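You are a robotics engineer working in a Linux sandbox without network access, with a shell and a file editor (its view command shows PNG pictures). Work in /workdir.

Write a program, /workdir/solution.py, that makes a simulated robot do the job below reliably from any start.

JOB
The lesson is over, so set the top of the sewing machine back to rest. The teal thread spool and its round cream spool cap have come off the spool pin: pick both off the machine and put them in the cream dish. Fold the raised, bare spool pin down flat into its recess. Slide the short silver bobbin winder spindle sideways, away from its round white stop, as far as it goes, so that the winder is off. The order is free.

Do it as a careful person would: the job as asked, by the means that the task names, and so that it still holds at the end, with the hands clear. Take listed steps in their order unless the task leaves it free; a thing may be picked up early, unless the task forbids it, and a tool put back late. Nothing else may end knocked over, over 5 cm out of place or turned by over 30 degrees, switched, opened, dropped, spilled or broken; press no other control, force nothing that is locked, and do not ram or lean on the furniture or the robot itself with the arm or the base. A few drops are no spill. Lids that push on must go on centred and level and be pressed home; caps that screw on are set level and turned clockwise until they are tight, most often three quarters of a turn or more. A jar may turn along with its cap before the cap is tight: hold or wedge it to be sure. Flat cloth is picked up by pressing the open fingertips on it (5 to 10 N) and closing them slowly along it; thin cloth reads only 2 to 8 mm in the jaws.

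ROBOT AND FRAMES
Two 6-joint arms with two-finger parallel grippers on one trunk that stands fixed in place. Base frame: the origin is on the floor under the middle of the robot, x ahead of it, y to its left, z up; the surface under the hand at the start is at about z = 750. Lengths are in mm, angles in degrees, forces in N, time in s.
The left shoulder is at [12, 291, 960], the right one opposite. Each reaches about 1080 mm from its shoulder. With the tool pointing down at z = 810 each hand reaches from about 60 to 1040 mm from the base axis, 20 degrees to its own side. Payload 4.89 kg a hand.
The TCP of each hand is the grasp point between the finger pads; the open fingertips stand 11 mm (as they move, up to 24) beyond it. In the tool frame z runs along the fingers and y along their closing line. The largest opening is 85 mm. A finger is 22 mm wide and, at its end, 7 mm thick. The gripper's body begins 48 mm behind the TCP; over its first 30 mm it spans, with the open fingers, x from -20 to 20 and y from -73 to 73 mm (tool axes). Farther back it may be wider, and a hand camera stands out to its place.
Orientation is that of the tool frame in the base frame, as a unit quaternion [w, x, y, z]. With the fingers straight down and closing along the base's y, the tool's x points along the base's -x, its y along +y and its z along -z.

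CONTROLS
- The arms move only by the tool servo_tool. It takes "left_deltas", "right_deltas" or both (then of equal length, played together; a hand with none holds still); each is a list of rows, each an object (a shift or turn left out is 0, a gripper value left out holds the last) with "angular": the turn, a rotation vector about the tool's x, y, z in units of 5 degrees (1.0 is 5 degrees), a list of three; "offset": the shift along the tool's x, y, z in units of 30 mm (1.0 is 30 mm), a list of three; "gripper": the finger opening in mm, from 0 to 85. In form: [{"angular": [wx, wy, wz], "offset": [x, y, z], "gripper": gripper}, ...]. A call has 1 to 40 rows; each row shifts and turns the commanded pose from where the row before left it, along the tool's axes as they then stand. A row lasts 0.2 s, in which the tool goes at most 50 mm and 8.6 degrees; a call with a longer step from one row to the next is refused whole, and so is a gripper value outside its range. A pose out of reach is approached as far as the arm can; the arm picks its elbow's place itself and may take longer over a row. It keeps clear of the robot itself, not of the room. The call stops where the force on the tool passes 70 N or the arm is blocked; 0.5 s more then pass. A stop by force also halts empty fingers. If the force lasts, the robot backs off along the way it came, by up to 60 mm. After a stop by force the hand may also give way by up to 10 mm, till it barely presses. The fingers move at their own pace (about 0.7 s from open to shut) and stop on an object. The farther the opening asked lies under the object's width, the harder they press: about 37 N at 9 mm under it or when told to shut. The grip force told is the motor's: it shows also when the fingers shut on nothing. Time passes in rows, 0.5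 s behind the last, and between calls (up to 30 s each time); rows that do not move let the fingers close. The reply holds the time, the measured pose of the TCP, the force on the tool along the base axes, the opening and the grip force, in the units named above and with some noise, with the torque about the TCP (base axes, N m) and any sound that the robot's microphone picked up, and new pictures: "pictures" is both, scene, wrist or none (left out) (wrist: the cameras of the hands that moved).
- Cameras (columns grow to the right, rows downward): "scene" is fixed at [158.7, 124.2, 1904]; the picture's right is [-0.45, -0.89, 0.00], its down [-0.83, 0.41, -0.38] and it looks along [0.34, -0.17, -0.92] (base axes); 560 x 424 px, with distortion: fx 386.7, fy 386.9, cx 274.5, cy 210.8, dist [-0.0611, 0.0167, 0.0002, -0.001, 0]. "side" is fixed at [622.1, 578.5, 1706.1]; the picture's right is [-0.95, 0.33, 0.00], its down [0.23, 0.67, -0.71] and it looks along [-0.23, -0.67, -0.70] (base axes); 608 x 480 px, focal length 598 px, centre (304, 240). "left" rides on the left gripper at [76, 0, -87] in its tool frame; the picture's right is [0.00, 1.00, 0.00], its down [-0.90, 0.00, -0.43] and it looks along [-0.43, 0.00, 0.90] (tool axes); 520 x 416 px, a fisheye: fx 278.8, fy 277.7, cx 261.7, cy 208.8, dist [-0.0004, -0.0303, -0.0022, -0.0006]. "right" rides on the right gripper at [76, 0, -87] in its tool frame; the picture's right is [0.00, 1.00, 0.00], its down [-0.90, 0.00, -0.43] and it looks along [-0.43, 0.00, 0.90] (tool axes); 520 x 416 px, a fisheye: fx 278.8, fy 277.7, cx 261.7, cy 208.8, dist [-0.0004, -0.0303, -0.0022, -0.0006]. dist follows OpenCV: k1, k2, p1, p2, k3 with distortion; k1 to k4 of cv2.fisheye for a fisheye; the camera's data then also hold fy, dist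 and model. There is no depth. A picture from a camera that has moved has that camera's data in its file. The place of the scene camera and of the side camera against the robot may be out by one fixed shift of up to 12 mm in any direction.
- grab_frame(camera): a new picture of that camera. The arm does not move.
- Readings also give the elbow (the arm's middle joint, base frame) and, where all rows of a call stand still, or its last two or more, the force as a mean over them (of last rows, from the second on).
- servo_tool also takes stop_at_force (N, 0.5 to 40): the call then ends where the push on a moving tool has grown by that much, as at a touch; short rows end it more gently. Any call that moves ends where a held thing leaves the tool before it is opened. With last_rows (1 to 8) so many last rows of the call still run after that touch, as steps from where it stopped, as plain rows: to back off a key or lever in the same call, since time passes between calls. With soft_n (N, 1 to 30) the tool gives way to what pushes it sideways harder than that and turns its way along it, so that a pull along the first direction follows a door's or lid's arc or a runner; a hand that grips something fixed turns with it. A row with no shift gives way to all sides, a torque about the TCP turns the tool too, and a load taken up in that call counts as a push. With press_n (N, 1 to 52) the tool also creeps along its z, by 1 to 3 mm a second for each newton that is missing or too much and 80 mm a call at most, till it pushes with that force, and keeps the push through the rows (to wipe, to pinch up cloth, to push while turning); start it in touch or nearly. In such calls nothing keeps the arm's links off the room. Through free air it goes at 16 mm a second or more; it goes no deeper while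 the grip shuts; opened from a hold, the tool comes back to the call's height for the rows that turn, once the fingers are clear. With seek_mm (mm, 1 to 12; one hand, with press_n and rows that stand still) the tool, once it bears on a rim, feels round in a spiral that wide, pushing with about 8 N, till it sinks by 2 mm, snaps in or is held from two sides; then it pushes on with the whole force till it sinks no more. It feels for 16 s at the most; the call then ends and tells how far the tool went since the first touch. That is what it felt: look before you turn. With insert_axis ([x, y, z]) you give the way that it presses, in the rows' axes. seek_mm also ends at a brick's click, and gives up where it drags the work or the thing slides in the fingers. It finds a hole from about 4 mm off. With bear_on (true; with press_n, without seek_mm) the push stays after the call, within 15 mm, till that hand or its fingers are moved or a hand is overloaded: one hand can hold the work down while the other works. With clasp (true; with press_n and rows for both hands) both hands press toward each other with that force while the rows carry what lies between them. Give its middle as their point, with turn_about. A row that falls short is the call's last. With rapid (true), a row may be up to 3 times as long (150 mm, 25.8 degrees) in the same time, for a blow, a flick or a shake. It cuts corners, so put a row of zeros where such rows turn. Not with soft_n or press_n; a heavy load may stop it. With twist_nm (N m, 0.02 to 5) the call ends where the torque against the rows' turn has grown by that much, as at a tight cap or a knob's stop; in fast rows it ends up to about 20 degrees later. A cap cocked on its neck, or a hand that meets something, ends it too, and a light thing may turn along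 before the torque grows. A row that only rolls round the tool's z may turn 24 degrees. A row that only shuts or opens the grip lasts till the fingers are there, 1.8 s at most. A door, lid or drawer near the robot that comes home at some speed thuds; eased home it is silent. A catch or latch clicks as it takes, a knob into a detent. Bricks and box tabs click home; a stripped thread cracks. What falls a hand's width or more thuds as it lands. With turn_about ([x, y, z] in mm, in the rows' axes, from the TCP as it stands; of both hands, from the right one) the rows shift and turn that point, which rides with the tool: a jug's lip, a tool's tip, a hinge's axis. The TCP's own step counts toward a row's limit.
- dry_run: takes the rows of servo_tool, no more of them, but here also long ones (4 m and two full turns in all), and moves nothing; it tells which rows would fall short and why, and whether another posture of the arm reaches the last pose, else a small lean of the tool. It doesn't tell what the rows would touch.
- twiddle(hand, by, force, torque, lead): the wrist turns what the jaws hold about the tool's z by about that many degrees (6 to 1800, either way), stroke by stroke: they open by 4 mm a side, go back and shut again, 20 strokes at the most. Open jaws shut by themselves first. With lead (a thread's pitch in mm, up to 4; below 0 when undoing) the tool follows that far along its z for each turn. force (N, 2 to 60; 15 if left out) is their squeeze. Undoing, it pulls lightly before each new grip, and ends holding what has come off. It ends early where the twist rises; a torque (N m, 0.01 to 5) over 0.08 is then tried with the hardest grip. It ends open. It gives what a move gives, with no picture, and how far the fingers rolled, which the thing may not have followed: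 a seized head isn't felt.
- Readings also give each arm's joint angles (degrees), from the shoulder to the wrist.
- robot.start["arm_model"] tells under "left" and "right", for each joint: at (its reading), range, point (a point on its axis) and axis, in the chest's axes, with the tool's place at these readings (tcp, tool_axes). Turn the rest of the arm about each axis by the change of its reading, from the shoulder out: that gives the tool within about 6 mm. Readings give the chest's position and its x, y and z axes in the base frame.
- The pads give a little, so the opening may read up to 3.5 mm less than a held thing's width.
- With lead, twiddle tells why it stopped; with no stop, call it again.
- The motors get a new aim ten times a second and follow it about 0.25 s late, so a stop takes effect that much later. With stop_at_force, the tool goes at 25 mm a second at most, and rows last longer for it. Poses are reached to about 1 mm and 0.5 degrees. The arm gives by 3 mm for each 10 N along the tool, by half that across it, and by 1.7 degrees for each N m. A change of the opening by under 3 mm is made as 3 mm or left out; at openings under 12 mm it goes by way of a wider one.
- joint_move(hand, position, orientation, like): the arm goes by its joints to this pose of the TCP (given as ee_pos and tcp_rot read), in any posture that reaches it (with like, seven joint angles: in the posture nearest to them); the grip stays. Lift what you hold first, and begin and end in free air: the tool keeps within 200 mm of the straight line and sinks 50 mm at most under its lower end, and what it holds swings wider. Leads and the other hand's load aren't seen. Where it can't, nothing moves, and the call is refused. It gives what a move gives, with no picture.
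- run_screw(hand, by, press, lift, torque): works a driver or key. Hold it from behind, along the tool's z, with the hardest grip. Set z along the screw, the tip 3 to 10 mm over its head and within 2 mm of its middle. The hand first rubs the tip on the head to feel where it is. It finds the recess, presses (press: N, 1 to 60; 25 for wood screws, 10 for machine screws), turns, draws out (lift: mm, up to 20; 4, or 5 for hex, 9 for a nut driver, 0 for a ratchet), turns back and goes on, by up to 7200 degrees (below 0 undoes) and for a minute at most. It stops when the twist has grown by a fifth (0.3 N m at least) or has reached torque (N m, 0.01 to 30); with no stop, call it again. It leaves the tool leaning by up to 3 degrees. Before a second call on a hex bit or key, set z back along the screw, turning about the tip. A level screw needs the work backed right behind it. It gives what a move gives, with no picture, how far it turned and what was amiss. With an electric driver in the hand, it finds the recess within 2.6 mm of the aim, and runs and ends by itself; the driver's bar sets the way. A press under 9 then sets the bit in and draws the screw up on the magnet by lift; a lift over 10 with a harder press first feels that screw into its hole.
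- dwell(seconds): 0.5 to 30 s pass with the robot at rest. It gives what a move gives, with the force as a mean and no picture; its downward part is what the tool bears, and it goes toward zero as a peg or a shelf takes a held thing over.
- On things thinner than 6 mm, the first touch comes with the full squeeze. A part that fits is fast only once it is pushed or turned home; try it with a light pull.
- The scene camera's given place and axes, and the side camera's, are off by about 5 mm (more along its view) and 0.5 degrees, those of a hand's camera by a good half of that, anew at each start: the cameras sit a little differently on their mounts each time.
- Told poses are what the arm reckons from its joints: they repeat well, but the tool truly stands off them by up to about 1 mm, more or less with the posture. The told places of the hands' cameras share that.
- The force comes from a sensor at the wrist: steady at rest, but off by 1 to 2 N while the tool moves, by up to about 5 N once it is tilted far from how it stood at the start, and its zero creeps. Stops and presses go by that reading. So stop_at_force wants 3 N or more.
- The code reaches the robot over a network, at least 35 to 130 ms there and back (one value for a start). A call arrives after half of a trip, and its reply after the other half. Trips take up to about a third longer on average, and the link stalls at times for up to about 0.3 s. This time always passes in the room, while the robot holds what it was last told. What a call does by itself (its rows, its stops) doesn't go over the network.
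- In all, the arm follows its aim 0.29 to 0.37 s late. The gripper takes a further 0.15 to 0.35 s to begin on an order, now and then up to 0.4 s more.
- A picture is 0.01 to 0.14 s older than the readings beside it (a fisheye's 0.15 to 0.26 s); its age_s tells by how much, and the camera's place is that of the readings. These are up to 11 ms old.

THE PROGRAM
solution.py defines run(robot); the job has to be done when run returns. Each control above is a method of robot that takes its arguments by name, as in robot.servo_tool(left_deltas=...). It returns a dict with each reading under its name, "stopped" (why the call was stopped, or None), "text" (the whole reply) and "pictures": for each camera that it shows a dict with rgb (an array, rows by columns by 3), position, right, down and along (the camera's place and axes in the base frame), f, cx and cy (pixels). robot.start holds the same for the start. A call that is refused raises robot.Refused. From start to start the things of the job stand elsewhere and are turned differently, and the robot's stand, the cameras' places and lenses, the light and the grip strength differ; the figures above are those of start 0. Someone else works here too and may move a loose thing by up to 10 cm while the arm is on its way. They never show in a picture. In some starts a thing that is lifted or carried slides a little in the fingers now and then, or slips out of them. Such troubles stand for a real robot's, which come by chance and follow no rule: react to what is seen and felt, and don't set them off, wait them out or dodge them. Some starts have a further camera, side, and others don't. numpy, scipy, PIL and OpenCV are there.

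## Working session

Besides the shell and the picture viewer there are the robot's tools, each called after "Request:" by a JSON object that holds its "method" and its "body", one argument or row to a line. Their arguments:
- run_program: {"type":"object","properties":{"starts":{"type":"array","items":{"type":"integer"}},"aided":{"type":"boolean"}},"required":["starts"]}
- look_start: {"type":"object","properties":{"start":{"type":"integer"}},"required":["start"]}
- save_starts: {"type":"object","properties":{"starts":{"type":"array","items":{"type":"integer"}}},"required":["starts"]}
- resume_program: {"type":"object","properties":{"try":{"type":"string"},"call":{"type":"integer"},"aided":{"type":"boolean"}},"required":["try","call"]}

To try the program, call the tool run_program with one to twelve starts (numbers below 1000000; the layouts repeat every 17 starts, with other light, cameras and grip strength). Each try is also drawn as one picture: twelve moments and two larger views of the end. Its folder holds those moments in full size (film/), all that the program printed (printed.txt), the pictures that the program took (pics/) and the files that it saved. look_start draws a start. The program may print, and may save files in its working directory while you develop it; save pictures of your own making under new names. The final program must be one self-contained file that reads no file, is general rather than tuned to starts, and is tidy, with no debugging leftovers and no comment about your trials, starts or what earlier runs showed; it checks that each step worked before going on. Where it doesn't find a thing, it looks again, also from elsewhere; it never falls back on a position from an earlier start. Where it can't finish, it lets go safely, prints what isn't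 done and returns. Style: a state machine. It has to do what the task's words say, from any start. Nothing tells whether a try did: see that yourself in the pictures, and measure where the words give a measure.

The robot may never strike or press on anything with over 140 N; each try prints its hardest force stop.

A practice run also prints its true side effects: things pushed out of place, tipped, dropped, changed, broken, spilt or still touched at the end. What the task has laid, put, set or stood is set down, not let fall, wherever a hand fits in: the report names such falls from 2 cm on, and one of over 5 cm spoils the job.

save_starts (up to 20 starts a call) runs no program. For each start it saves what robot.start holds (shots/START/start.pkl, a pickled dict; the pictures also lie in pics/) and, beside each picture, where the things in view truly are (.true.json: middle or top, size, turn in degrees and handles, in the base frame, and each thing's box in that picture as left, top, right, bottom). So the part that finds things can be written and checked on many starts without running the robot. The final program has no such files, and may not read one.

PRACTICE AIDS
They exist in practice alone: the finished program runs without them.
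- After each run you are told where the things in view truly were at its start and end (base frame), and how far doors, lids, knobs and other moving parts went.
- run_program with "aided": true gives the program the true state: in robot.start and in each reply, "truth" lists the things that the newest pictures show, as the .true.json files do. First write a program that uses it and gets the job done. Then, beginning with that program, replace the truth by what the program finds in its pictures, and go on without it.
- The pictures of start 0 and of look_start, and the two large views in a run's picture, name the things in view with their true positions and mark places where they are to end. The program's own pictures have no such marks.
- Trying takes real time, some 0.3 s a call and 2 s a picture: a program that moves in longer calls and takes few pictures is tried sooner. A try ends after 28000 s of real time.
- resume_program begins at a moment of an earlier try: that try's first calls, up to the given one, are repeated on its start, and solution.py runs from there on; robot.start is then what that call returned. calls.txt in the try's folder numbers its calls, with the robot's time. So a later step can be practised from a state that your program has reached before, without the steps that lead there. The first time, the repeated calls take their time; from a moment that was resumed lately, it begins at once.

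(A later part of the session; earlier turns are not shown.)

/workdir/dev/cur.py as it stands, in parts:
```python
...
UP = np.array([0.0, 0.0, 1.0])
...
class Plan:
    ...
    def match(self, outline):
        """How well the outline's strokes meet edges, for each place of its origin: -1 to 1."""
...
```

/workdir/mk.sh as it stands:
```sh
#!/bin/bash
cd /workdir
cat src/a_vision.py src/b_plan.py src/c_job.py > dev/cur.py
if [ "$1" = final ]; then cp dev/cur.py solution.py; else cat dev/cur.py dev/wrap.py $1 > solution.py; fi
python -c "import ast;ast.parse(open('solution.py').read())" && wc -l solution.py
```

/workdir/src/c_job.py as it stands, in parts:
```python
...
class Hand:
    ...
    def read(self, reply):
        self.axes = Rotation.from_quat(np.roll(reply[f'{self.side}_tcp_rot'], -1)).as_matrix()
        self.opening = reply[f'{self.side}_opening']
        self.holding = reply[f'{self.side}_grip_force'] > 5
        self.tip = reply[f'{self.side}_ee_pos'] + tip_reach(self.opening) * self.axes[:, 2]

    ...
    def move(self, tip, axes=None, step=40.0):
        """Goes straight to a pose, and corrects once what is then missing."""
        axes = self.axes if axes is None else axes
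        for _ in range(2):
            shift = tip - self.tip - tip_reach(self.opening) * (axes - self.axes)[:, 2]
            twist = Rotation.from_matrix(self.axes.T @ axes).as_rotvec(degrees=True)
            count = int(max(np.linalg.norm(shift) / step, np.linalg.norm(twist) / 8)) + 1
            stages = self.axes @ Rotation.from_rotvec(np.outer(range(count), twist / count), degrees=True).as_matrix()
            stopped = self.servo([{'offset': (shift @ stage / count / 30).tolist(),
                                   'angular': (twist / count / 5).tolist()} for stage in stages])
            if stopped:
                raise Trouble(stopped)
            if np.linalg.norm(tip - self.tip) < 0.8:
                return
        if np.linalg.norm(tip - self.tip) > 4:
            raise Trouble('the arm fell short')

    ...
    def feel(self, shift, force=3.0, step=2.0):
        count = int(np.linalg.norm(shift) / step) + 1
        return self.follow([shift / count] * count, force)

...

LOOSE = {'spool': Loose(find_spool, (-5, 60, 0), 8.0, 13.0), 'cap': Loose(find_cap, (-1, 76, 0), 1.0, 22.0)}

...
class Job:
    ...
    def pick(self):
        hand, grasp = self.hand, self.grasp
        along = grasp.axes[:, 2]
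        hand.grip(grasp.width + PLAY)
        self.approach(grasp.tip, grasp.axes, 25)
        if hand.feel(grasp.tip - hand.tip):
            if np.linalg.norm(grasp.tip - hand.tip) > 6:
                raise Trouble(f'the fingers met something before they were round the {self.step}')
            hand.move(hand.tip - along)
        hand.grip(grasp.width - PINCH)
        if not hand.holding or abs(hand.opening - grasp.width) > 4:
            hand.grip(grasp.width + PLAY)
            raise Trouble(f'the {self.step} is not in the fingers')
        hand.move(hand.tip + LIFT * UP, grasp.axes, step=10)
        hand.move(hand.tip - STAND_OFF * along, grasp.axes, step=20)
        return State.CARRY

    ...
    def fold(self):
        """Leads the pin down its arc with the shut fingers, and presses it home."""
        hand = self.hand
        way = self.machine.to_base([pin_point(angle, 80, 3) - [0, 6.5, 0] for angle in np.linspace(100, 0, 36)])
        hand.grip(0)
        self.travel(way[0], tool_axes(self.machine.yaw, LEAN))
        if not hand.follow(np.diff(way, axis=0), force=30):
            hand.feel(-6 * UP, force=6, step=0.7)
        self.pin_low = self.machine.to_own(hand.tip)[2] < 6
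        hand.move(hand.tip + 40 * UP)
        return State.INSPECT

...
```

Request:
{"method": "run_program", "body": {
  "starts": [1],
  "aided": true
}}

```text
start 1: the program ran to its end; ended at 272 s after 205 calls; force stops 0; side effects: none; picture: runs/016_start1/film.png
truly, at the start (base frame, mm): spool cap middle [728.0, 79.0, 1025.0], turned 90.0 degrees; button dish middle [520.0, -48.0, 767.0], turned 147.0 degrees; thread spool middle [726.0, 21.0, 1030.0], turned 180.0 degrees; spool pin middle [728.0, -5.0, 1080.0], turned to 80.0 degrees (shut 0.0, open 80.0); thread tension dial middle [658.0, 155.0, 1020.0], turned to 41.1 degrees (shut 0.0, open 110.0); needle position dial middle [658.0, 68.0, 1020.0], turned to 24.0 degrees (shut 0.0, open 48.0); stitch width dial middle [659.0, -42.0, 1020.0], turned to -0.0 degrees (shut 0.0, open 88.0); winder spindle middle [694.0, -69.0, 1054.0], turned to 0.0 degrees (shut 0.0, open 360.0)
truly, at the end (base frame, mm): spool cap middle [538.0, -48.0, 764.0], turned 102.0 degrees; button dish middle [520.0, -48.0, 767.0], turned 147.0 degrees; thread spool middle [505.0, -48.0, 770.0], turned 1.0 degrees; spool pin middle [728.0, 27.0, 1042.0], turned to -0.0 degrees (shut 0.0, open 80.0); bobbin winder middle [694.0, -62.0, 1045.0], slid to 0.0 (shut 0.0, open 7.0); needle position dial middle [658.0, 68.0, 1020.0], turned to 24.0 degrees (shut 0.0, open 48.0); winder spindle middle [694.0, -62.0, 1054.0], turned to 0.6 degrees (shut 0.0, open 360.0); stitch width dial middle [659.0, -42.0, 1020.0], turned to -0.0 degrees (shut 0.0, open 88.0); thread tension dial middle [658.0, 155.0, 1020.0], turned to 41.1 degrees (shut 0.0, open 110.0); carrying handle middle [741.0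, 58.0, 1040.0], turned to -0.0 degrees (shut 0.0, open 90.0); stitch length dial middle [631.0, -40.0, 984.0], turned to 100.0 degrees (shut 0.0, open 200.0); thread take-up lever middle [641.0, 201.0, 1022.0], slid to 0.2 (shut 0.0, open 34.0); reverse lever middle [632.0, -23.0, 910.0], slid to -0.0 (shut 0.0, open 20.0); handwheel middle [705.0, -153.0, 987.0], turned to 0.0 degrees (shut 0.0, open 360.0); stitch selector dial middle [631.0, -71.0, 904.0], turned to 60.0 degrees (shut 0.0, open 180.0); sewing machine middle [700.0, 50.0, 902.0], turned -90.0 degrees
truly, parts that move: spool pin turns from 0 (shut) to 80 (open) degrees: 80 at the start, -0 to 80 on the way, -0 at the end; thread tension dial turns from 0 (shut) to 110 (open) degrees: 41.1 at the start, 41.1 to 41.1 on the way, 41.1 at the end; needle position dial turns from 0 (shut) to 48 (open) degrees: 24 at the start, 24 to 24 on the way, 24 at the end; stitch width dial turns from 0 (shut) to 88 (open) degrees: -0 at the start, -0 to -0 on the way, -0 at the end; winder spindle turns from 0 (shut) to 360 (open) degrees: 0 at the start, 0 to 0.7 on the way, 0.6 at the end; carrying handle turns from 0 (shut) to 90 (open) degrees: -0 at the start, -0 to -0 on the way, -0 at the end; stitch length dial turns from 0 (shut) to 200 (open) degrees: 100 at the start, 100 to 100 on the way, 100 at the end; reverse lever slides from 0 (shut) to 20 (open) mm: -0 at the start, -0 to -0 on the way, -0 at the end
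All done.
```

```bash
cd /workdir && cut -c1-230 runs/016_start1/msg.txt | sed 's/^      //' | head -210
```

```text
PARK ['spool'] t=0 call 0
SURVEY ['spool'] t=2 call 1
pic 0
c6 n4 - own [-35.9  60.2 119.6] F [-0.7 -0.2 -0.3] open 85.2 gf 0 
c7 n1 - own [-34.3  59.7 120.2] F [-0.6 -0.3 -0.4] open 85.2 gf 0 
c8 n1 - own [-34.4  59.8 120.1] F [-0.6  0.2 -0.3] open 85.2 gf 0 
pic 1
c10 n3 - own [ 14.   64.9 116.1] F [-0.6 -0.1  0. ] open 85.2 gf 0 
c11 n1 - own [ 16.   64.3 114.3] F [-0.1  0.2  0.4] open 85.2 gf 0 
c12 n1 - own [ 16.   64.3 114.1] F [-0.1  0.4  0. ] open 85.2 gf 0 
pic 2
c14 n12 - own [ -0.2  69.  114.6] F [-0.2  0.  -0.5] open 85.2 gf 0 
c15 n1 - own [  0.5  67.9 114.8] F [-0.3 -0.2  0. ] open 85.2 gf 0 
c16 n1 - own [  0.5  67.9 114.9] F [ 0.  -0.3  0.3] open 85.2 gf 0 
pic 3
c18 n1 - own [-1.  63.8 96.6] F [-0.4 -0.4  0.1] open 0.0 gf 29 
c19 n12 - own [-44.7  59.3  35. ] F [ 0.7 -0.4  0.8] open 0.0 gf 29 
c20 n14 3.0 own [-44.7  59.2   8.4] F [-0.1  0.   0.5] open 0.0 gf 29 
c21 n19 3.0 own [-44.9  59.    0.8] F [-0.1  0.1  0.5] open 0.0 gf 28 stopped in row 12 : FORCE; the commanded pose now lies on the row's line, as far along as the tool got
c22 n2 - own [-44.9  60.1  50.1] F [-0.1  0.3 -0.5] open 0.0 gf 30 
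  # machine [ 727.6  -12.4 1044. ] 0.22 mount [ 2.4  1.  -5.1 -0.4 -0.1 -0.1] dish [518.4 -48.7 784.2]
CHOOSE ['spool'] t=31 call 22
LOCATE ['spool'] t=31 call 22
c23 n2 - own [-45.   59.8 114.7] F [-0.1  0.5  0.1] open 0.0 gf 30 
c24 n2 - own [ 27.6  15.1 114.1] F [-0.3 -0.5 -0.3] open 0.0 gf 30 
c25 n1 - own [ 27.2  15.4 115.5] F [-0.9  0.  -0.2] open 0.0 gf 30 
c26 n1 - own [ 28.2  14.8 115.6] F [-0.6 -0.3 -0.2] open 0.0 gf 29 
c27 n1 - own [ 27.1  15.3 114.5] F [-0.1 -0.6 -0.3] open 0.0 gf 30 
c28 n1 - own [ 23.5  14.7 128. ] F [-0.4 -0.4  0. ] open 84.8 gf 0 
c29 n1 - own [ 23.5  14.7 128. ] F [-0.1 -0.3  0.1] open 84.8 gf 0 
pic 4
c31 n2 - own [ 25.5  76.8 114.8] F [-0.5 -0.2  0. ] open 84.8 gf 0 
c32 n1 - own [ 25.3  76.9 114.9] F [-0.3 -0.2 -0.1] open 84.8 gf 0 
pic 5
  # found own [ -1.9  31.9 -13.5] from dish [207.1  68.2 246.3] head 90 rise 0.01 err [-0.5 -1.5  0.5]
  # plan_grasp None
DRAG ['spool'] t=41 call 33
c34 n1 - own [ 28.9  76.9 101.3] F [-0.7 -0.3  0. ] open 13.6 gf 0 
c35 n12 - own [ -1.6  59.  106.8] F [-0.4 -0.5 -0.4] open 13.6 gf 0 
c36 n4 - own [-3.  25.6 14.3] F [-0.3 -0.4  0.1] open 13.6 gf 0 
c37 n1 - own [-1.6 26.5 14.7] F [-0.4 -0.7  0.2] open 13.6 gf 0 
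c38 n11 3.0 own [-1.4 19.9 -1.3] F [-0.3 -0.1  0.5] open 14.0 gf 0 stopped in row 11 : FORCE; the commanded pose now lies on the row's line, as far along as the tool got
c39 n1 20 own [-1.4 19.9 -1.4] F [-0.4  0.   3.6] open 14.4 gf 1 
c40 n10 20 own [-4.5 47.8 -1.1] F [-0.1 -1.8  2.2] open 14.0 gf 0 
c41 n2 - own [-4.1 65.2 44.8] F [-0.3 -0.5 -0.3] open 13.6 gf 0 
c42 n1 - own [-4.3 65.1 45.5] F [-0.2 -0.7 -0.7] open 13.6 gf 0 
LOCATE ['spool'] t=57 call 42
c43 n2 - own [ -5.4  65.6 114.9] F [-0.6  0.1 -0.9] open 13.6 gf 0 
c44 n1 - own [ -4.4  65.3 114.9] F [ 0.  -0.3 -0.5] open 13.6 gf 0 
c45 n12 - own [ 25.6 -13.9 115.6] F [-0.1 -0.1 -0.4] open 13.6 gf 0 
c46 n1 - own [ 26.2 -12.7 114.5] F [-0.3 -0.3 -0.5] open 13.6 gf 0 
c47 n1 - own [ 26.3 -12.5 115.6] F [-0.2 -0.7 -0.1] open 13.6 gf 0 
c48 n1 - own [ 25.7 -13.8 114.6] F [-0.6 -0.4 -0.7] open 13.6 gf 0 
c49 n1 - own [ 22.1 -13.6 128.4] F [-0.2  0.  -0.1] open 85.2 gf 0 
c50 n1 - own [ 22.1 -13.6 128.4] F [-0.3 -0.6 -0.4] open 85.2 gf 0 
pic 6
c52 n3 - own [ 21.7  96.4 114.8] F [-0.4  0.  -0.4] open 85.2 gf 0 
c53 n1 - own [ 21.7  96.4 115. ] F [-0.5 -0.8 -0.3] open 85.2 gf 0 
pic 7
  # found own [ -5.4  52.3 -13.5] from dish [203.6  88.6 246.3] head 91 rise 0.00 err [-1.  -1.1  0.5]
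  # plan_grasp (1, -20, 48.0, '[ -7.4  52.3 -11.5]')
PICK ['spool'] t=70 call 54
c55 n1 - own [ 24.   96.3 106.5] F [-0.4 -0.5  0. ] open 58.4 gf 0 
c56 n3 - own [-44.7  51.9  91.8] F [-0.4 -0.5  0. ] open 58.4 gf 0 
c57 n4 - own [-16.4  52.2  12.1] F [-0.7 -0.5 -0.1] open 58.4 gf 0 
c58 n13 3.0 own [ -7.9  52.5 -11.1] F [-1.  -0.6  0.1] open 58.4 gf 0 
c59 n1 - own [ -7.2  52.5 -13.2] F [-1.  -0.9  0. ] open 48.0 gf 26 
c60 n3 - own [-7.1 52.2 14.4] F [-0.5 -0.5 -0.5] open 48.0 gf 25 
c61 n6 - own [-44.7  52.4 117.5] F [-0.3 -0.5 -0.9] open 48.0 gf 25 
CARRY ['spool'] t=82 call 61
c62 n8 - own [-209.7  -35.7 -107.2] F [0.2 0.  0.5] open 48.0 gf 25 
c63 n1 - own [-209.3  -35.5 -107.1] F [ 0.3 -0.2  0.5] open 48.0 gf 26 
pic 8
PLACE ['spool'] t=85 call 64
c65 n3 - own [-210.2  -36.4 -215. ] F [0.3 0.3 0.5] open 48.0 gf 25 
c66 n1 - own [-208.7  -35.6 -215. ] F [ 0.   0.5 -0.2] open 48.0 gf 25 
c67 n1 - own [-208.8  -35.6 -215. ] F [ 0.7  0.1 -0.2] open 48.0 gf 26 
pic 9
c69 n1 - own [-224.4  -35.8 -215.3] F [ 0.   0.5 -0.2] open 48.0 gf 26 
c70 n1 - own [-223.8  -35.1 -236.8] F [-0.4 -0.4  0.4] open 48.0 gf 26 
c71 n25 3.0 own [-224.1  -35.4 -271.8] F [ 0.4 -0.4  1.3] open 48.0 gf 25 stopped in row 17 : FORCE; the commanded pose now lies on the row's line, as far along as the tool got
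c72 n1 - own [-224.1  -35.4 -270.3] F [ 0.3 -0.5  0.4] open 55.6 gf 0 
c73 n5 - own [-224.3  -35.1 -190.6] F [ 0.4  0.  -0.4] open 55.6 gf 0 
LOCATE ['spool'] t=98 call 73
c74 n2 - own [-213.8  -80.6 -150.8] F [ 0.3 -0.2  0.1] open 55.6 gf 0 
c75 n1 - own [-213.9  -80.6 -141.5] F [ 0.1 -0.1  0. ] open 85.2 gf 0 
c76 n1 - own [-213.9  -80.6 -141.4] F [ 0.1  0.  -0.3] open 85.2 gf 0 
pic 10
c78 n3 - own [-214.4    8.6 -154.2] F [-0.1  0.1  0.2] open 85.2 gf 0 
c79 n1 - own [-214.5    8.6 -154.1] F [-0.3  0.2  0.3] open 85.2 gf 0 
pic 11
  # found own [-224.1  -35.7 -274.5] from dish [-14.7  -0.8 -14. ] head 91 rise 0.00 err [-1.4 -0.9 -0.5]
CHOOSE ['cap'] t=104 call 80
LOCATE ['cap'] t=104 call 80
c81 n7 - own [-214.5    9.6  114.6] F [ 0.2  0.  -0.3] open 85.2 gf 0 
c82 n1 - own [-213.8    8.2  114.9] F [-0.2 -0.1 -0.1] open 85.2 gf 0 
c83 n6 - own [ 26.5  16.9 115.8] F [ 0.3 -0.6 -0.7] open 85.2 gf 0 
c84 n1 - own [ 27.9  14.6 114.5] F [-0.1 -0.5 -0.7] open 85.2 gf 0 
c85 n1 - own [ 28.1  15.5 115. ] F [-0.7 -0.9  0.3] open 85.2 gf 0 
c86 n1 - own [ 28.1  15.4 114.9] F [-0.4 -0.7 -0.1] open 85.2 gf 0 
pic 12
c88 n4 - own [ 27.3 143.9 113.8] F [ 0.1 -1.  -0.1] open 85.2 gf 0 
c89 n1 - own [ 28.7 144.6 114.9] F [-0.3 -0.5  0. ] open 85.2 gf 0 
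c90 n1 - own [ 28.7 144.6 115.1] F [-0.4 -0.4 -0.2] open 85.2 gf 0 
pic 13
  # found own [  3.2  99.2 -20. ] from dish [212.1 135.  240.5] head 0 rise 1.00 err [-0.6 -1.2 -1. ]
  # plan_grasp None
DRAG ['cap'] t=117 call 91
c92 n1 - own [ 32.4 144.7 102.2] F [-0.4 -0.3 -0.6] open 14.0 gf 0 
c93 n12 - own [  1.3 126.8  93. ] F [ 0.  -1.  -0.4] open 14.0 gf 0 
c94 n4 - own [ 0.  92.6  1.5] F [ 0.1 -0.8 -0.3] open 14.0 gf 0 
c95 n1 - own [ 1.8 93.5  1.8] F [ 0.1 -0.7 -0.2] open 14.0 gf 0 
c96 n11 3.0 own [ 1.3 89.3 -9.7] F [-0.2 -0.7  0.4] open 14.0 gf 0 stopped in row 9 : FORCE; the commanded pose now lies on the row's line, as far along as the tool got
c97 n1 20 own [ 1.3 89.2 -9.7] F [-0.2 -0.9  2.2] open 14.0 gf 0 
c98 n8 20 own [-2.2 67.5 -9.9] F [0.  2.  5.4] open 14.4 gf 0 
c99 n2 - own [-2.6 83.7 35.5] F [ 0.1 -1.1 -0.4] open 14.0 gf 0 
c100 n1 - own [-2.3 84.4 37.2] F [-0.2 -1.3 -0.3] open 14.0 gf 0 
LOCATE ['cap'] t=133 call 100
c101 n12 - own [ 28.1  53.9 115.4] F [-0.6 -0.9 -0.3] open 14.0 gf 0 
c102 n1 - own [ 24.3  54.  129. ] F [-0.7 -0.2 -0.4] open 84.8 gf 0 
c103 n1 - own [ 24.3  54.  129. ] F [-0.3 -0.5 -0.3] open 84.8 gf 0 
pic 14
c105 n2 - own [ 27.9 123.4 115.2] F [-0.6 -0.8  0.3] open 85.2 gf 0 
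c106 n1 - own [ 28.1 123.9 114.7] F [ 0.1 -0.8  0. ] open 84.8 gf 0 
pic 15
  # found own [ -0.7  78.4 -20. ] from dish [208.3 114.2 240.5] head 0 rise 1.00 err [-0.4 -1.  -1. ]
  # plan_grasp (0, -20, 43.0, '[ -0.7  78.4 -22.5]')
PICK ['cap'] t=142 call 107
c108 n1 - own [ 30.7 123.8 105.3] F [-0.5 -0.5  0. ] open 52.8 gf 0 
c109 n3 - own [-38.2  78.9  81.3] F [-0.4 -0.5 -0.4] open 52.8 gf 0 
c110 n4 - own [-9.2 78.   1.6] F [-0.4 -0.4 -0.2] open 52.8 gf 0 
c111 n13 3.0 own [ -0.7  77.8 -22.8] F [-2.1 -0.3  2. ] open 53.2 gf 0 
c112 n1 - own [ -0.4  77.7 -22.7] F [-0.3 -0.3  3.4] open 42.8 gf 22 
c113 n3 - own [-0.2 77.6  3.6] F [-0.6 -0.7 -0.3] open 42.8 gf 21 
c114 n1 - own [-0.5 77.6  4.6] F [-0.5 -0.3 -0.7] open 42.8 gf 22 
c115 n6 - own [-38.3  77.8 108.4] F [-0.5 -1.  -0.9] open 42.8 gf 22 
CARRY ['cap'] t=157 call 115
c116 n8 - own [-208.8  -33.8 -109. ] F [-0.7  0.1 -0.9] open 42.4 gf 20 
c117 n1 - own [-208.8  -34.6 -107.6] F [-0.3 -0.3 -0.6] open 42.4 gf 20 
c118 n1 - own [-208.8  -34.6 -107.6] F [-0.6 -0.3 -0.3] open 42.4 gf 20 
pic 16
PLACE ['cap'] t=161 call 119
c120 n3 - own [-209.8  -35.5 -215.3] F [-0.5 -0.5  0.5] open 42.0 gf 20 
c121 n1 - own [-209.7  -35.4 -215. ] F [-0.2 -0.2 -0.1] open 42.0 gf 20 
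pic 17
c123 n1 - own [-187.4  -35.4 -215.1] F [-0.2 -0.1 -1.1] open 42.0 gf 19 
c124 n1 - own [-188.   -35.5 -248.6] F [-0.3 -0.2 -0.2] open 42.0 gf 19 
c125 n25 3.0 own [-187.6  -35.3 -283.8] F [-0.2 -0.9  0.1] open 42.0 gf 19 stopped in row 17 : FORCE; the commanded pose now lies on the row's line, as far along as the tool got
c126 n1 - own [-188.   -35.3 -282.7] F [-0.2 -0.5 -0.5] open 49.2 gf 0 
c127 n5 - own [-187.   -35.4 -202.8] F [-0.5 -0.7 -1. ] open 49.2 gf 0 
c128 n1 - own [-187.9  -35.1 -202.9] F [-0.2 -0.7 -0.2] open 49.2 gf 0 
LOCATE ['cap'] t=174 call 128
c129 n3 - own [-179.1  -80.7 -163.3] F [ 0.1 -0.1 -0.3] open 49.2 gf 0 
c130 n1 - own [-177.6  -80.  -162.5] F [ 0.1 -0.1 -0.2] open 49.2 gf 0 
c131 n1 - own [-177.6  -80.  -151.8] F [-0.2 -0.5 -0.5] open 85.2 gf 0 
c132 n1 - own [-177.6  -80.  -151.8] F [ 0.1 -0.4 -0.4] open 85.2 gf 0 
pic 18
c134 n3 - own [-180.5   10.2 -160.7] F [ 0.5 -0.3  0. ] open 85.2 gf 0 
c135 n1 - own [-179.     9.2 -160.5] F [ 0.2 -0.2 -0.2] open 85.2 gf 0 
c136 n1 - own [-179.     9.1 -160.6] F [0.4 0.  0. ] open 85.2 gf 0 
pic 19
  # found own [-189.8  -35.6 -281. ] from dish [ 19.3  -0.7 -20.4] head 0 rise 1.00 err [-0.1 -0.7 -1. ]
CHOOSE ['pin'] t=182 call 137
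INSPECT ['pin'] t=182 call 137
c138 n7 - own [-179.4   10.7  115. ] F [ 0.7 -0.1 -0.3] open 85.2 gf 0 
c139 n1 - own [-179.3    8.3  115.2] F [ 0.  -0.1 -0.5] open 85.2 gf 0 
c140 n6 - own [ 27.8  10.2 114.9] F [ 0.3 -0.5 -0.3] open 85.2 gf 0 
c141 n1 - own [ 27.8  10.2 114.9] F [-0.1 -0.4 -0.3] open 85.2 gf 0 
c142 n1 - own [ 27.8  10.3 114.9] F [-0.2 -0.5 -0.4] open 85.2 gf 0 
pic 20
  # pin_angle None
FOLD ['pin'] t=190 call 143
c144 n1 - own [ 31.8  10.1 101.5] F [-0.5 -0.5 -0.4] open 0.0 gf 28 
c145 n1 - own [ 31.7  10.  114.8] F [-0.1 -0.1 -0.6] open 0.0 gf 28 
c146 n2 - own [  0.1 -22.8 115.4] F [-0.1 -0.1 -0.7] open 0.0 gf 27 
c147 n1 - own [  0.1 -23.6  75.7] F [-0.2 -0.2 -0.3] open 0.0 gf 28 
c148 n35 30 own [-0.5 74.   4. ] F [-0.5  0.3  5.7] open 0.0 gf 28 
c149 n9 6 own [-0.6 74.1 -1.2] F [-0.2  1.7  6.3] open 0.0 gf 27 
c150 n2 - own [-0.8 73.1 34.6] F [ 0.1  0.  -0.3] open 0.0 gf 28 
c151 n1 - own [ 0.3 74.3 38.7] F [-0.5 -0.1 -0.4] open 0.0 gf 28 
INSPECT ['pin'] t=207 call 151
c152 n2 - own [ -0.   74.3 114.4] F [ 0.  -0.3 -0.6] open 0.0 gf 28 
c153 n2 - own [ 27.8   9.2 115.3] F [-0.2 -0.4 -0.1] open 0.0 gf 27 
c154 n1 - own [ 28.   10.4 115.2] F [ 0.1 -0.1 -0.5] open 0.0 gf 28 
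c155 n1 - own [ 27.8  10.3 114.9] F [-0.3 -0.2 -0.2] open 0.0 gf 28 
c156 n1 - own [ 24.3  10.4 128.3] F [-0.4 -0.4 -0.7] open 84.8 gf 0 
c157 n1 - own [ 24.3  10.4 128.2] F [-0.3 -0.6 -0.2] open 84.8 gf 0 
pic 21
  # pin_angle -1.2811075873967948
CHOOSE ['winder'] t=214 call 158
INSPECT ['winder'] t=214 call 158
c159 n1 - own [ 28.    9.1 115.9] F [-0.2 -0.2  0.3] open 84.8 gf 0 
c160 n1 - own [ 27.8  10.4 114.1] F [ 0.  -0.8 -0.5] open 84.8 gf 0 
c161 n1 - own [ 27.7  10.3 114.2] F [ 0.1 -0.7 -0.2] open 84.8 gf 0 
pic 22
  # winder_gap 8.0
SLIDE ['winder'] t=217 call 162
c163 n1 - own [ 31.3  10.3 100.9] F [-0.2 -0.1 -0.4] open 20.0 gf 0 
c164 n1 - own [ 31.3  10.3 114.2] F [-0.3 -0.4 -0.4] open 20.0 gf 0 
c165 n12 - own [-34.  -57.2 115.6] F [-0.1 -0.5 -0.2] open 20.0 gf 0 
c166 n3 - own [-34.9 -57.1  22.7] F [ 0.  -0.5  0.1] open 20.0 gf 0 
c167 n8 5 own [-34.1 -57.2   7.6] F [ 0.2 -0.6  0. ] open 20.0 gf 0 
c168 n1 - own [-34.5 -57.3   7.4] F [-1.6 -0.6 -0.3] open 6.0 gf 35 
c169 n28 9 own [-34.4 -50.6   7.4] F [-1.  -1.4 -0.4] open 6.0 gf 36 stopped in row 27 : FORCE; the commanded pose now lies on the row's line, as far along as the tool got
c170 n1 - own [-34.1 -50.2   7.5] F [-0.3 -1.2 -0.2] open 20.0 gf 0 
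c171 n2 - own [-33.3 -50.1  47.5] F [ 0.3 -0.7 -0.6] open 20.0 gf 0 
c172 n1 - own [-34.6 -49.7  47.4] F [-0.1 -0.8 -0.4] open 20.0 gf 0 
INSPECT ['winder'] t=237 call 172
c173 n2 - own [-34.2 -49.7 114.6] F [ 0.1 -0.6 -0.6] open 20.0 gf 0 
c174 n12 - own [ 28.7   9.  115.1] F [-0.5 -0.5  0.2] open 20.0 gf 0 
```

```bash
cd /workdir && python - <<'E'
p='src/c_job.py'; s=open(p).read()
def rep(a,b):
    global s
    assert s.count(a)==1,(s.count(a),a)
    s=s.replace(a,b)
rep("""            count = int(max(np.linalg.norm(shift) / step, np.linalg.norm(twist) / 8)) + 1
""","""            if np.linalg.norm(shift) < 1.5 and np.linalg.norm(twist) < 1.0:
                return
            count = int(max(np.linalg.norm(shift) / step, np.linalg.norm(twist) / 8)) + 1
""")
rep("""            if np.linalg.norm(tip - self.tip) < 0.8:
                return
""","")
rep("hand.move(hand.tip - along)","hand.feel(-along, force=20)")
rep("hand.feel(-6 * UP, force=6, step=0.7)","hand.feel(-12 * UP, force=6, step=0.6)")
rep("(-5, 60, 0)","(-5, 63, 0)")
open(p,'w').write(s)
E
./mk.sh
cat > dev/sum.py <<'E'
import sys,glob,re
for d in sorted(glob.glob('/workdir/runs/%s_*'%sys.argv[1]),key=lambda s:int(s.split('start')[1])):
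    L=open(d+'/msg.txt').read().split('\n'); out=[]
    for l in L:
        if re.match('(DRAG|PICK|PLACE|FOLD|SLIDE|RECOVER|SURVEY|SET_A)',l): out.append(l.split()[0])
        m=re.match(r'  # found own \[(.*?)\] from dish \[(.*?)\] head (\S+) rise (\S+) err ?(.*)',l)
        if m:
            o=[float(x) for x in m[1].split()]; e=[float(x) for x in m[2].split()]
            out.append('(%.0f,%.0f,%.0f)'%tuple(o) if abs(e[0])+abs(e[1])>70 else 'd(%.0f,%.0f,%.0f)'%tuple(e))
        elif l.startswith('  # found'): out.append('NONE')
        m=re.match(r'  # (pin_angle|winder_gap) (\S+)',l)
        if m: out.append(m[1][0]+'='+m[2][:4])
        m=re.match(r'  # machine (.*) mount',l)
        if m: out.append(m[1].replace('  ',' '))
    print(d.split('/')[-1],' '.join(out))
E
```

```text
1114 solution.py
```

Request:
{"method": "run_program", "body": {
  "starts": [18,19,20,25,27,29]
}}

```text
start 18: the program ran to its end; ended at 238 s after 172 calls; force stops 0; side effects: none; picture: runs/017_start18/film.png
truly, at the start (base frame, mm): spool cap middle [728.0, 79.0, 1025.0], turned 90.0 degrees; button dish middle [520.0, -48.0, 767.0], turned 147.0 degrees; thread spool middle [726.0, 21.0, 1030.0], turned 180.0 degrees; spool pin middle [728.0, -5.0, 1080.0], turned to 80.0 degrees (shut 0.0, open 80.0); thread tension dial middle [658.0, 155.0, 1020.0], turned to 41.1 degrees (shut 0.0, open 110.0); needle position dial middle [658.0, 68.0, 1020.0], turned to 24.0 degrees (shut 0.0, open 48.0); winder spindle middle [694.0, -69.0, 1054.0], turned to 0.0 degrees (shut 0.0, open 360.0); stitch width dial middle [659.0, -43.0, 1020.0], turned to -0.0 degrees (shut 0.0, open 88.0); stitch length dial middle [631.0, -40.0, 984.0], turned to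 100.0 degrees (shut 0.0, open 200.0)
truly, at the end (base frame, mm): spool cap middle [541.0, -48.0, 764.0], turned 87.0 degrees; button dish middle [520.0, -48.0, 767.0], turned 147.0 degrees; thread spool middle [505.0, -48.0, 770.0], turned 0.0 degrees; spool pin middle [729.0, 27.0, 1042.0], turned to -0.0 degrees (shut 0.0, open 80.0); bobbin winder middle [694.0, -63.0, 1045.0], slid to 0.0 (shut 0.0, open 7.0); needle position dial middle [659.0, 68.0, 1020.0], turned to 24.0 degrees (shut 0.0, open 48.0); winder spindle middle [694.0, -63.0, 1054.0], turned to 3.4 degrees (shut 0.0, open 360.0); stitch width dial middle [659.0, -43.0, 1020.0], turned to -0.0 degrees (shut 0.0, open 88.0); thread tension dial middle [659.0, 155.0, 1020.0], turned to 41.1 degrees (shut 0.0, open 110.0); carrying handle middle [742.0, 57.0, 1040.0], turned to -0.0 degrees (shut 0.0, open 90.0); stitch length dial middle [632.0, -41.0, 984.0], turned to 100.0 degrees (shut 0.0, open 200.0); thread take-up lever middle [641.0, 201.0, 1022.0], slid to 0.2 (shut 0.0, open 34.0); reverse lever middle [633.0, -24.0, 910.0], slid to -0.0 (shut 0.0, open 20.0); handwheel middle [705.0, -153.0, 987.0], turned to 0.0 degrees (shut 0.0, open 360.0); stitch selector dial middle [632.0, -72.0, 904.0], turned to 60.0 degrees (shut 0.0, open 180.0); sewing machine middle [701.0, 50.0, 902.0], turned -90.0 degrees
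truly, parts that move: spool pin turns from 0 (shut) to 80 (open) degrees: 80 at the start, -0 to 80 on the way, -0 at the end; thread tension dial turns from 0 (shut) to 110 (open) degrees: 41.1 at the start, 41.1 to 41.1 on the way, 41.1 at the end; needle position dial turns from 0 (shut) to 48 (open) degrees: 24 at the start, 24 to 24 on the way, 24 at the end; winder spindle turns from 0 (shut) to 360 (open) degrees: 0 at the start, 0 to 3.4 on the way, 3.4 at the end; stitch width dial turns from 0 (shut) to 88 (open) degrees: -0 at the start, -0 to -0 on the way, -0 at the end; stitch length dial turns from 0 (shut) to 200 (open) degrees: 100 at the start, 100 to 100 on the way, 100 at the end; carrying handle turns from 0 (shut) to 90 (open) degrees: -0 at the start, -0 to -0 on the way, -0 at the end; reverse lever slides from 0 (shut) to 20 (open) mm: -0 at the start, -0 to -0 on the way, -0 at the end
All done.

start 19: the program ran to its end; ended at 236 s after 169 calls; force stops 0; side effects: none; picture: runs/017_start19/film.png
truly, at the start (base frame, mm): spool cap middle [628.0, 29.0, 1025.0], turned 90.0 degrees; button dish middle [403.0, -52.0, 767.0], turned 50.0 degrees; thread spool middle [626.0, -29.0, 1030.0], turned 180.0 degrees; spool pin middle [628.0, -55.0, 1080.0], turned to 80.0 degrees (shut 0.0, open 80.0); winder spindle middle [594.0, -119.0, 1054.0], turned to 0.0 degrees (shut 0.0, open 360.0); thread tension dial middle [558.0, 105.0, 1020.0], turned to 41.1 degrees (shut 0.0, open 110.0); stitch width dial middle [559.0, -93.0, 1020.0], turned to -0.0 degrees (shut 0.0, open 88.0); needle position dial middle [558.0, 18.0, 1020.0], turned to 24.0 degrees (shut 0.0, open 48.0); stitch length dial middle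 [531.0, -90.0, 984.0], turned to 100.0 degrees (shut 0.0, open 200.0); carrying handle middle [641.0, 7.0, 1040.0], turned to -0.0 degrees (shut 0.0, open 90.0); handwheel middle [604.0, -203.0, 987.0], turned to -0.0 degrees (shut 0.0, open 360.0); stitch selector dial middle [531.0, -121.0, 904.0], turned to 60.0 degrees (shut 0.0, open 180.0); reverse lever middle [532.0, -73.0, 910.0], slid to -0.0 (shut 0.0, open 20.0)
truly, at the end (base frame, mm): spool cap middle [424.0, -52.0, 764.0], turned 97.0 degrees; button dish middle [403.0, -52.0, 767.0], turned 50.0 degrees; thread spool middle [388.0, -53.0, 770.0], turned 0.0 degrees; spool pin middle [629.0, -23.0, 1042.0], turned to -0.0 degrees (shut 0.0, open 80.0); bobbin winder middle [594.0, -113.0, 1045.0], slid to 0.0 (shut 0.0, open 7.0); needle position dial middle [559.0, 18.0, 1020.0], turned to 24.0 degrees (shut 0.0, open 48.0); winder spindle middle [594.0, -113.0, 1054.0], turned to 2.6 degrees (shut 0.0, open 360.0); stitch width dial middle [559.0, -93.0, 1020.0], turned to -0.0 degrees (shut 0.0, open 88.0); thread tension dial middle [558.0, 105.0, 1020.0], turned to 41.1 degrees (shut 0.0, open 110.0); carrying handle middle [641.0, 7.0, 1040.0], turned to -0.0 degrees (shut 0.0, open 90.0); stitch length dial middle [531.0, -90.0, 984.0], turned to 100.0 degrees (shut 0.0, open 200.0); thread take-up lever middle [541.0, 151.0, 1022.0], slid to 0.2 (shut 0.0, open 34.0); reverse lever middle [532.0, -73.0, 910.0], slid to -0.0 (shut 0.0, open 20.0); handwheel middle [605.0, -203.0, 987.0], turned to 0.0 degrees (shut 0.0, open 360.0); stitch selector dial middle [531.0, -121.0, 904.0], turned to 60.0 degrees (shut 0.0, open 180.0); sewing machine middle [600.0, 0.0, 902.0], turned -90.0 degrees
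truly, parts that move: spool pin turns from 0 (shut) to 80 (open) degrees: 80 at the start, -0 to 80 on the way, -0 at the end; winder spindle turns from 0 (shut) to 360 (open) degrees: 0 at the start, 0 to 2.6 on the way, 2.6 at the end; thread tension dial turns from 0 (shut) to 110 (open) degrees: 41.1 at the start, 41.1 to 41.1 on the way, 41.1 at the end; stitch width dial turns from 0 (shut) to 88 (open) degrees: -0 at the start, -0 to -0 on the way, -0 at the end; needle position dial turns from 0 (shut) to 48 (open) degrees: 24 at the start, 24 to 24 on the way, 24 at the end; stitch length dial turns from 0 (shut) to 200 (open) degrees: 100 at the start, 100 to 100 on the way, 100 at the end; carrying handle turns from 0 (shut) to 90 (open) degrees: -0 at the start, -0 to -0 on the way, -0 at the end; handwheel turns from 0 (shut) to 360 (open) degrees: -0 at the start, -0 to -0 on the way, 0 at the end
All done.

start 20: the program ran to its end; ended at 276 s after 185 calls; force stops 0; side effects: none; picture: runs/017_start20/film.png
truly, at the start (base frame, mm): spool cap middle [678.0, 79.0, 1025.0], turned 90.0 degrees; button dish middle [477.0, 179.0, 767.0], turned 77.0 degrees; thread spool middle [675.0, 21.0, 1031.0], turned 180.0 degrees; spool pin middle [678.0, -5.0, 1080.0], turned to 80.0 degrees (shut 0.0, open 80.0); winder spindle middle [644.0, -69.0, 1054.0], turned to 0.0 degrees (shut 0.0, open 360.0); stitch width dial middle [609.0, -42.0, 1020.0], turned to -0.0 degrees (shut 0.0, open 88.0); thread tension dial middle [608.0, 155.0, 1020.0], turned to 41.1 degrees (shut 0.0, open 110.0); stitch length dial middle [581.0, -40.0, 984.0], turned to 100.0 degrees (shut 0.0, open 200.0); needle position dial middle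 [608.0, 68.0, 1020.0], turned to 24.0 degrees (shut 0.0, open 48.0); handwheel middle [654.0, -153.0, 987.0], turned to -0.0 degrees (shut 0.0, open 360.0); stitch selector dial middle [581.0, -71.0, 904.0], turned to 60.0 degrees (shut 0.0, open 180.0); carrying handle middle [691.0, 58.0, 1040.0], turned to -0.0 degrees (shut 0.0, open 90.0)
truly, at the end (base frame, mm): spool cap middle [498.0, 178.0, 764.0], turned 92.0 degrees; button dish middle [477.0, 178.0, 767.0], turned 76.0 degrees; thread spool middle [463.0, 178.0, 770.0], turned 0.0 degrees; spool pin middle [678.0, 27.0, 1042.0], turned to -0.0 degrees (shut 0.0, open 80.0); bobbin winder middle [644.0, -62.0, 1045.0], slid to 0.0 (shut 0.0, open 7.0); needle position dial middle [608.0, 68.0, 1020.0], turned to 24.0 degrees (shut 0.0, open 48.0); winder spindle middle [644.0, -62.0, 1054.0], turned to 0.3 degrees (shut 0.0, open 360.0); stitch width dial middle [609.0, -42.0, 1020.0], turned to -0.0 degrees (shut 0.0, open 88.0); thread tension dial middle [608.0, 155.0, 1020.0], turned to 41.1 degrees (shut 0.0, open 110.0); carrying handle middle [691.0, 58.0, 1040.0], turned to -0.0 degrees (shut 0.0, open 90.0); stitch length dial middle [581.0, -40.0, 984.0], turned to 100.0 degrees (shut 0.0, open 200.0); thread take-up lever middle [591.0, 201.0, 1022.0], slid to 0.2 (shut 0.0, open 34.0); reverse lever middle [582.0, -23.0, 910.0], slid to -0.0 (shut 0.0, open 20.0); handwheel middle [655.0, -153.0, 987.0], turned to 0.0 degrees (shut 0.0, open 360.0); stitch selector dial middle [581.0, -71.0, 904.0], turned to 60.0 degrees (shut 0.0, open 180.0); sewing machine middle [650.0, 50.0, 902.0], turned -90.0 degrees
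truly, parts that move: spool pin turns from 0 (shut) to 80 (open) degrees: 80 at the start, -0 to 80 on the way, -0 at the end; winder spindle turns from 0 (shut) to 360 (open) degrees: 0 at the start, 0 to 0.3 on the way, 0.3 at the end; stitch width dial turns from 0 (shut) to 88 (open) degrees: -0 at the start, -0 to -0 on the way, -0 at the end; thread tension dial turns from 0 (shut) to 110 (open) degrees: 41.1 at the start, 41.1 to 41.1 on the way, 41.1 at the end; stitch length dial turns from 0 (shut) to 200 (open) degrees: 100 at the start, 100 to 100 on the way, 100 at the end; needle position dial turns from 0 (shut) to 48 (open) degrees: 24 at the start, 24 to 24 on the way, 24 at the end; handwheel turns from 0 (shut) to 360 (open) degrees: -0 at the start, -0 to -0 on the way, 0 at the end; stitch selector dial turns from 0 (shut) to 180 (open) degrees: 60 at the start, 60 to 60 on the way, 60 at the end
All done.

start 25: the program ran to its end; ended at 244 s after 170 calls; force stops 0; side effects: none; picture: runs/017_start25/film.png
truly, at the start (base frame, mm): spool cap middle [728.0, 129.0, 1025.0], turned 90.0 degrees; button dish middle [499.0, -86.0, 767.0], turned 81.0 degrees; thread spool middle [726.0, 71.0, 1030.0], turned 180.0 degrees; spool pin middle [728.0, 45.0, 1080.0], turned to 80.0 degrees (shut 0.0, open 80.0); winder spindle middle [694.0, -19.0, 1054.0], turned to 0.0 degrees (shut 0.0, open 360.0); stitch width dial middle [659.0, 7.0, 1020.0], turned to -0.0 degrees (shut 0.0, open 88.0); stitch length dial middle [631.0, 10.0, 984.0], turned to 100.0 degrees (shut 0.0, open 200.0); thread tension dial middle [658.0, 205.0, 1020.0], turned to 41.1 degrees (shut 0.0, open 110.0); needle position dial middle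 [658.0, 118.0, 1020.0], turned to 24.0 degrees (shut 0.0, open 48.0)
truly, at the end (base frame, mm): spool cap middle [520.0, -87.0, 764.0], turned 94.0 degrees; button dish middle [499.0, -86.0, 767.0], turned 81.0 degrees; thread spool middle [485.0, -87.0, 770.0], turned 0.0 degrees; spool pin middle [728.0, 77.0, 1042.0], turned to -0.0 degrees (shut 0.0, open 80.0); bobbin winder middle [694.0, -13.0, 1045.0], slid to 0.0 (shut 0.0, open 7.0); needle position dial middle [659.0, 118.0, 1020.0], turned to 24.0 degrees (shut 0.0, open 48.0); winder spindle middle [694.0, -13.0, 1054.0], turned to 1.9 degrees (shut 0.0, open 360.0); stitch width dial middle [659.0, 7.0, 1020.0], turned to -0.0 degrees (shut 0.0, open 88.0); thread tension dial middle [658.0, 205.0, 1020.0], turned to 41.1 degrees (shut 0.0, open 110.0); carrying handle middle [741.0, 107.0, 1040.0], turned to -0.0 degrees (shut 0.0, open 90.0); stitch length dial middle [631.0, 10.0, 984.0], turned to 100.0 degrees (shut 0.0, open 200.0); thread take-up lever middle [641.0, 251.0, 1022.0], slid to 0.2 (shut 0.0, open 34.0); reverse lever middle [632.0, 27.0, 910.0], slid to -0.0 (shut 0.0, open 20.0); handwheel middle [705.0, -103.0, 987.0], turned to -0.0 degrees (shut 0.0, open 360.0); stitch selector dial middle [631.0, -21.0, 904.0], turned to 60.0 degrees (shut 0.0, open 180.0); sewing machine middle [700.0, 100.0, 902.0], turned -90.0 degrees
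truly, parts that move: spool pin turns from 0 (shut) to 80 (open) degrees: 80 at the start, -0 to 80 on the way, -0 at the end; winder spindle turns from 0 (shut) to 360 (open) degrees: 0 at the start, 0 to 1.9 on the way, 1.9 at the end; stitch width dial turns from 0 (shut) to 88 (open) degrees: -0 at the start, -0 to -0 on the way, -0 at the end; stitch length dial turns from 0 (shut) to 200 (open) degrees: 100 at the start, 100 to 100 on the way, 100 at the end; thread tension dial turns from 0 (shut) to 110 (open) degrees: 41.1 at the start, 41.1 to 41.1 on the way, 41.1 at the end; needle position dial turns from 0 (shut) to 48 (open) degrees: 24 at the start, 24 to 24 on the way, 24 at the end; carrying handle turns from 0 (shut) to 90 (open) degrees: -0 at the start, -0 to -0 on the way, -0 at the end; handwheel turns from 0 (shut) to 360 (open) degrees: -0 at the start, -0 to -0 on the way, -0 at the end
All done.

start 27: the program ran to its end; ended at 270 s after 196 calls; force stops 0; side effects: none; picture: runs/017_start27/film.png
truly, at the start (base frame, mm): spool cap middle [728.0, 79.0, 1025.0], turned 90.0 degrees; button dish middle [524.0, -20.0, 767.0], turned -11.0 degrees; thread spool middle [726.0, 21.0, 1031.0], turned 180.0 degrees; spool pin middle [728.0, -5.0, 1080.0], turned to 80.0 degrees (shut 0.0, open 80.0); thread tension dial middle [658.0, 155.0, 1020.0], turned to 41.1 degrees (shut 0.0, open 110.0); needle position dial middle [658.0, 68.0, 1020.0], turned to 24.0 degrees (shut 0.0, open 48.0); winder spindle middle [694.0, -69.0, 1054.0], turned to 0.0 degrees (shut 0.0, open 360.0); stitch width dial middle [659.0, -43.0, 1020.0], turned to -0.0 degrees (shut 0.0, open 88.0); stitch length dial middle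 [631.0, -40.0, 984.0], turned to 100.0 degrees (shut 0.0, open 200.0)
truly, at the end (base frame, mm): spool cap middle [545.0, -22.0, 764.0], turned 96.0 degrees; button dish middle [524.0, -21.0, 767.0], turned -12.0 degrees; thread spool middle [510.0, -22.0, 770.0], turned -1.0 degrees; spool pin middle [728.0, 27.0, 1042.0], turned to -0.0 degrees (shut 0.0, open 80.0); bobbin winder middle [694.0, -63.0, 1045.0], slid to 0.0 (shut 0.0, open 7.0); needle position dial middle [658.0, 68.0, 1020.0], turned to 24.0 degrees (shut 0.0, open 48.0); winder spindle middle [694.0, -63.0, 1054.0], turned to 0.5 degrees (shut 0.0, open 360.0); stitch width dial middle [659.0, -43.0, 1020.0], turned to -0.0 degrees (shut 0.0, open 88.0); thread tension dial middle [658.0, 155.0, 1020.0], turned to 41.1 degrees (shut 0.0, open 110.0); carrying handle middle [741.0, 57.0, 1040.0], turned to -0.0 degrees (shut 0.0, open 90.0); stitch length dial middle [631.0, -40.0, 984.0], turned to 100.0 degrees (shut 0.0, open 200.0); thread take-up lever middle [641.0, 201.0, 1022.0], slid to 0.2 (shut 0.0, open 34.0); reverse lever middle [632.0, -23.0, 910.0], slid to -0.0 (shut 0.0, open 20.0); handwheel middle [705.0, -153.0, 987.0], turned to 0.0 degrees (shut 0.0, open 360.0); stitch selector dial middle [631.0, -71.0, 904.0], turned to 60.0 degrees (shut 0.0, open 180.0); sewing machine middle [700.0, 50.0, 902.0], turned -90.0 degrees
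truly, parts that move: spool pin turns from 0 (shut) to 80 (open) degrees: 80 at the start, -0 to 80 on the way, -0 at the end; thread tension dial turns from 0 (shut) to 110 (open) degrees: 41.1 at the start, 41.1 to 41.1 on the way, 41.1 at the end; needle position dial turns from 0 (shut) to 48 (open) degrees: 24 at the start, 24 to 24 on the way, 24 at the end; winder spindle turns from 0 (shut) to 360 (open) degrees: 0 at the start, 0 to 0.5 on the way, 0.5 at the end; stitch width dial turns from 0 (shut) to 88 (open) degrees: -0 at the start, -0 to -0 on the way, -0 at the end; stitch length dial turns from 0 (shut) to 200 (open) degrees: 100 at the start, 100 to 100 on the way, 100 at the end; carrying handle turns from 0 (shut) to 90 (open) degrees: -0 at the start, -0 to -0 on the way, -0 at the end; reverse lever slides from 0 (shut) to 20 (open) mm: -0 at the start, -0 to -0 on the way, -0 at the end
PICK: the fingers met something before they were round the spool
All done.

start 29: the program ran to its end; ended at 269 s after 189 calls; force stops 0; side effects: none; picture: runs/017_start29/film.png
truly, at the start (base frame, mm): spool cap middle [678.0, 29.0, 1025.0], turned 90.0 degrees; button dish middle [479.0, -56.0, 767.0], turned 101.0 degrees; thread spool middle [676.0, -29.0, 1030.0], turned 180.0 degrees; spool pin middle [678.0, -55.0, 1080.0], turned to 80.0 degrees (shut 0.0, open 80.0); thread tension dial middle [608.0, 105.0, 1020.0], turned to 41.1 degrees (shut 0.0, open 110.0); needle position dial middle [608.0, 18.0, 1020.0], turned to 24.0 degrees (shut 0.0, open 48.0); stitch width dial middle [609.0, -93.0, 1020.0], turned to -0.0 degrees (shut 0.0, open 88.0); winder spindle middle [644.0, -119.0, 1054.0], turned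 to 0.0 degrees (shut 0.0, open 360.0); carrying handle middle [691.0, 7.0, 1040.0], turned to -0.0 degrees (shut 0.0, open 90.0); stitch length dial middle [581.0, -90.0, 984.0], turned to 100.0 degrees (shut 0.0, open 200.0)
truly, at the end (base frame, mm): spool cap middle [501.0, -55.0, 764.0], turned 99.0 degrees; button dish middle [479.0, -57.0, 767.0], turned 103.0 degrees; thread spool middle [464.0, -54.0, 770.0], turned -4.0 degrees; spool pin middle [679.0, -23.0, 1042.0], turned to -0.0 degrees (shut 0.0, open 80.0); bobbin winder middle [644.0, -113.0, 1045.0], slid to 0.0 (shut 0.0, open 7.0); needle position dial middle [609.0, 18.0, 1020.0], turned to 24.0 degrees (shut 0.0, open 48.0); winder spindle middle [644.0, -113.0, 1054.0], turned to 3.3 degrees (shut 0.0, open 360.0); stitch width dial middle [609.0, -93.0, 1020.0], turned to -0.0 degrees (shut 0.0, open 88.0); thread tension dial middle [608.0, 105.0, 1020.0], turned to 41.1 degrees (shut 0.0, open 110.0); carrying handle middle [691.0, 7.0, 1040.0], turned to -0.0 degrees (shut 0.0, open 90.0); stitch length dial middle [581.0, -91.0, 984.0], turned to 100.0 degrees (shut 0.0, open 200.0); thread take-up lever middle [591.0, 151.0, 1022.0], slid to 0.2 (shut 0.0, open 34.0); reverse lever middle [583.0, -73.0, 910.0], slid to -0.0 (shut 0.0, open 20.0); handwheel middle [655.0, -203.0, 987.0], turned to -0.0 degrees (shut 0.0, open 360.0); stitch selector dial middle [581.0, -121.0, 904.0], turned to 60.0 degrees (shut 0.0, open 180.0); sewing machine middle [651.0, 0.0, 902.0], turned -90.0 degrees
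truly, parts that move: spool pin turns from 0 (shut) to 80 (open) degrees: 80 at the start, -0 to 80 on the way, -0 at the end; thread tension dial turns from 0 (shut) to 110 (open) degrees: 41.1 at the start, 41.1 to 41.1 on the way, 41.1 at the end; needle position dial turns from 0 (shut) to 48 (open) degrees: 24 at the start, 24 to 24 on the way, 24 at the end; stitch width dial turns from 0 (shut) to 88 (open) degrees: -0 at the start, -0 to -0 on the way, -0 at the end; winder spindle turns from 0 (shut) to 360 (open) degrees: 0 at the start, 0 to 3.4 on the way, 3.3 at the end; carrying handle turns from 0 (shut) to 90 (open) degrees: -0 at the start, -0 to -0 on the way, -0 at the end; stitch length dial turns from 0 (shut) to 200 (open) degrees: 100 at the start, 100 to 100 on the way, 100 at the end; reverse lever slides from 0 (shut) to 20 (open) mm: -0 at the start, -0 to -0 on the way, -0 at the end
All done.
```

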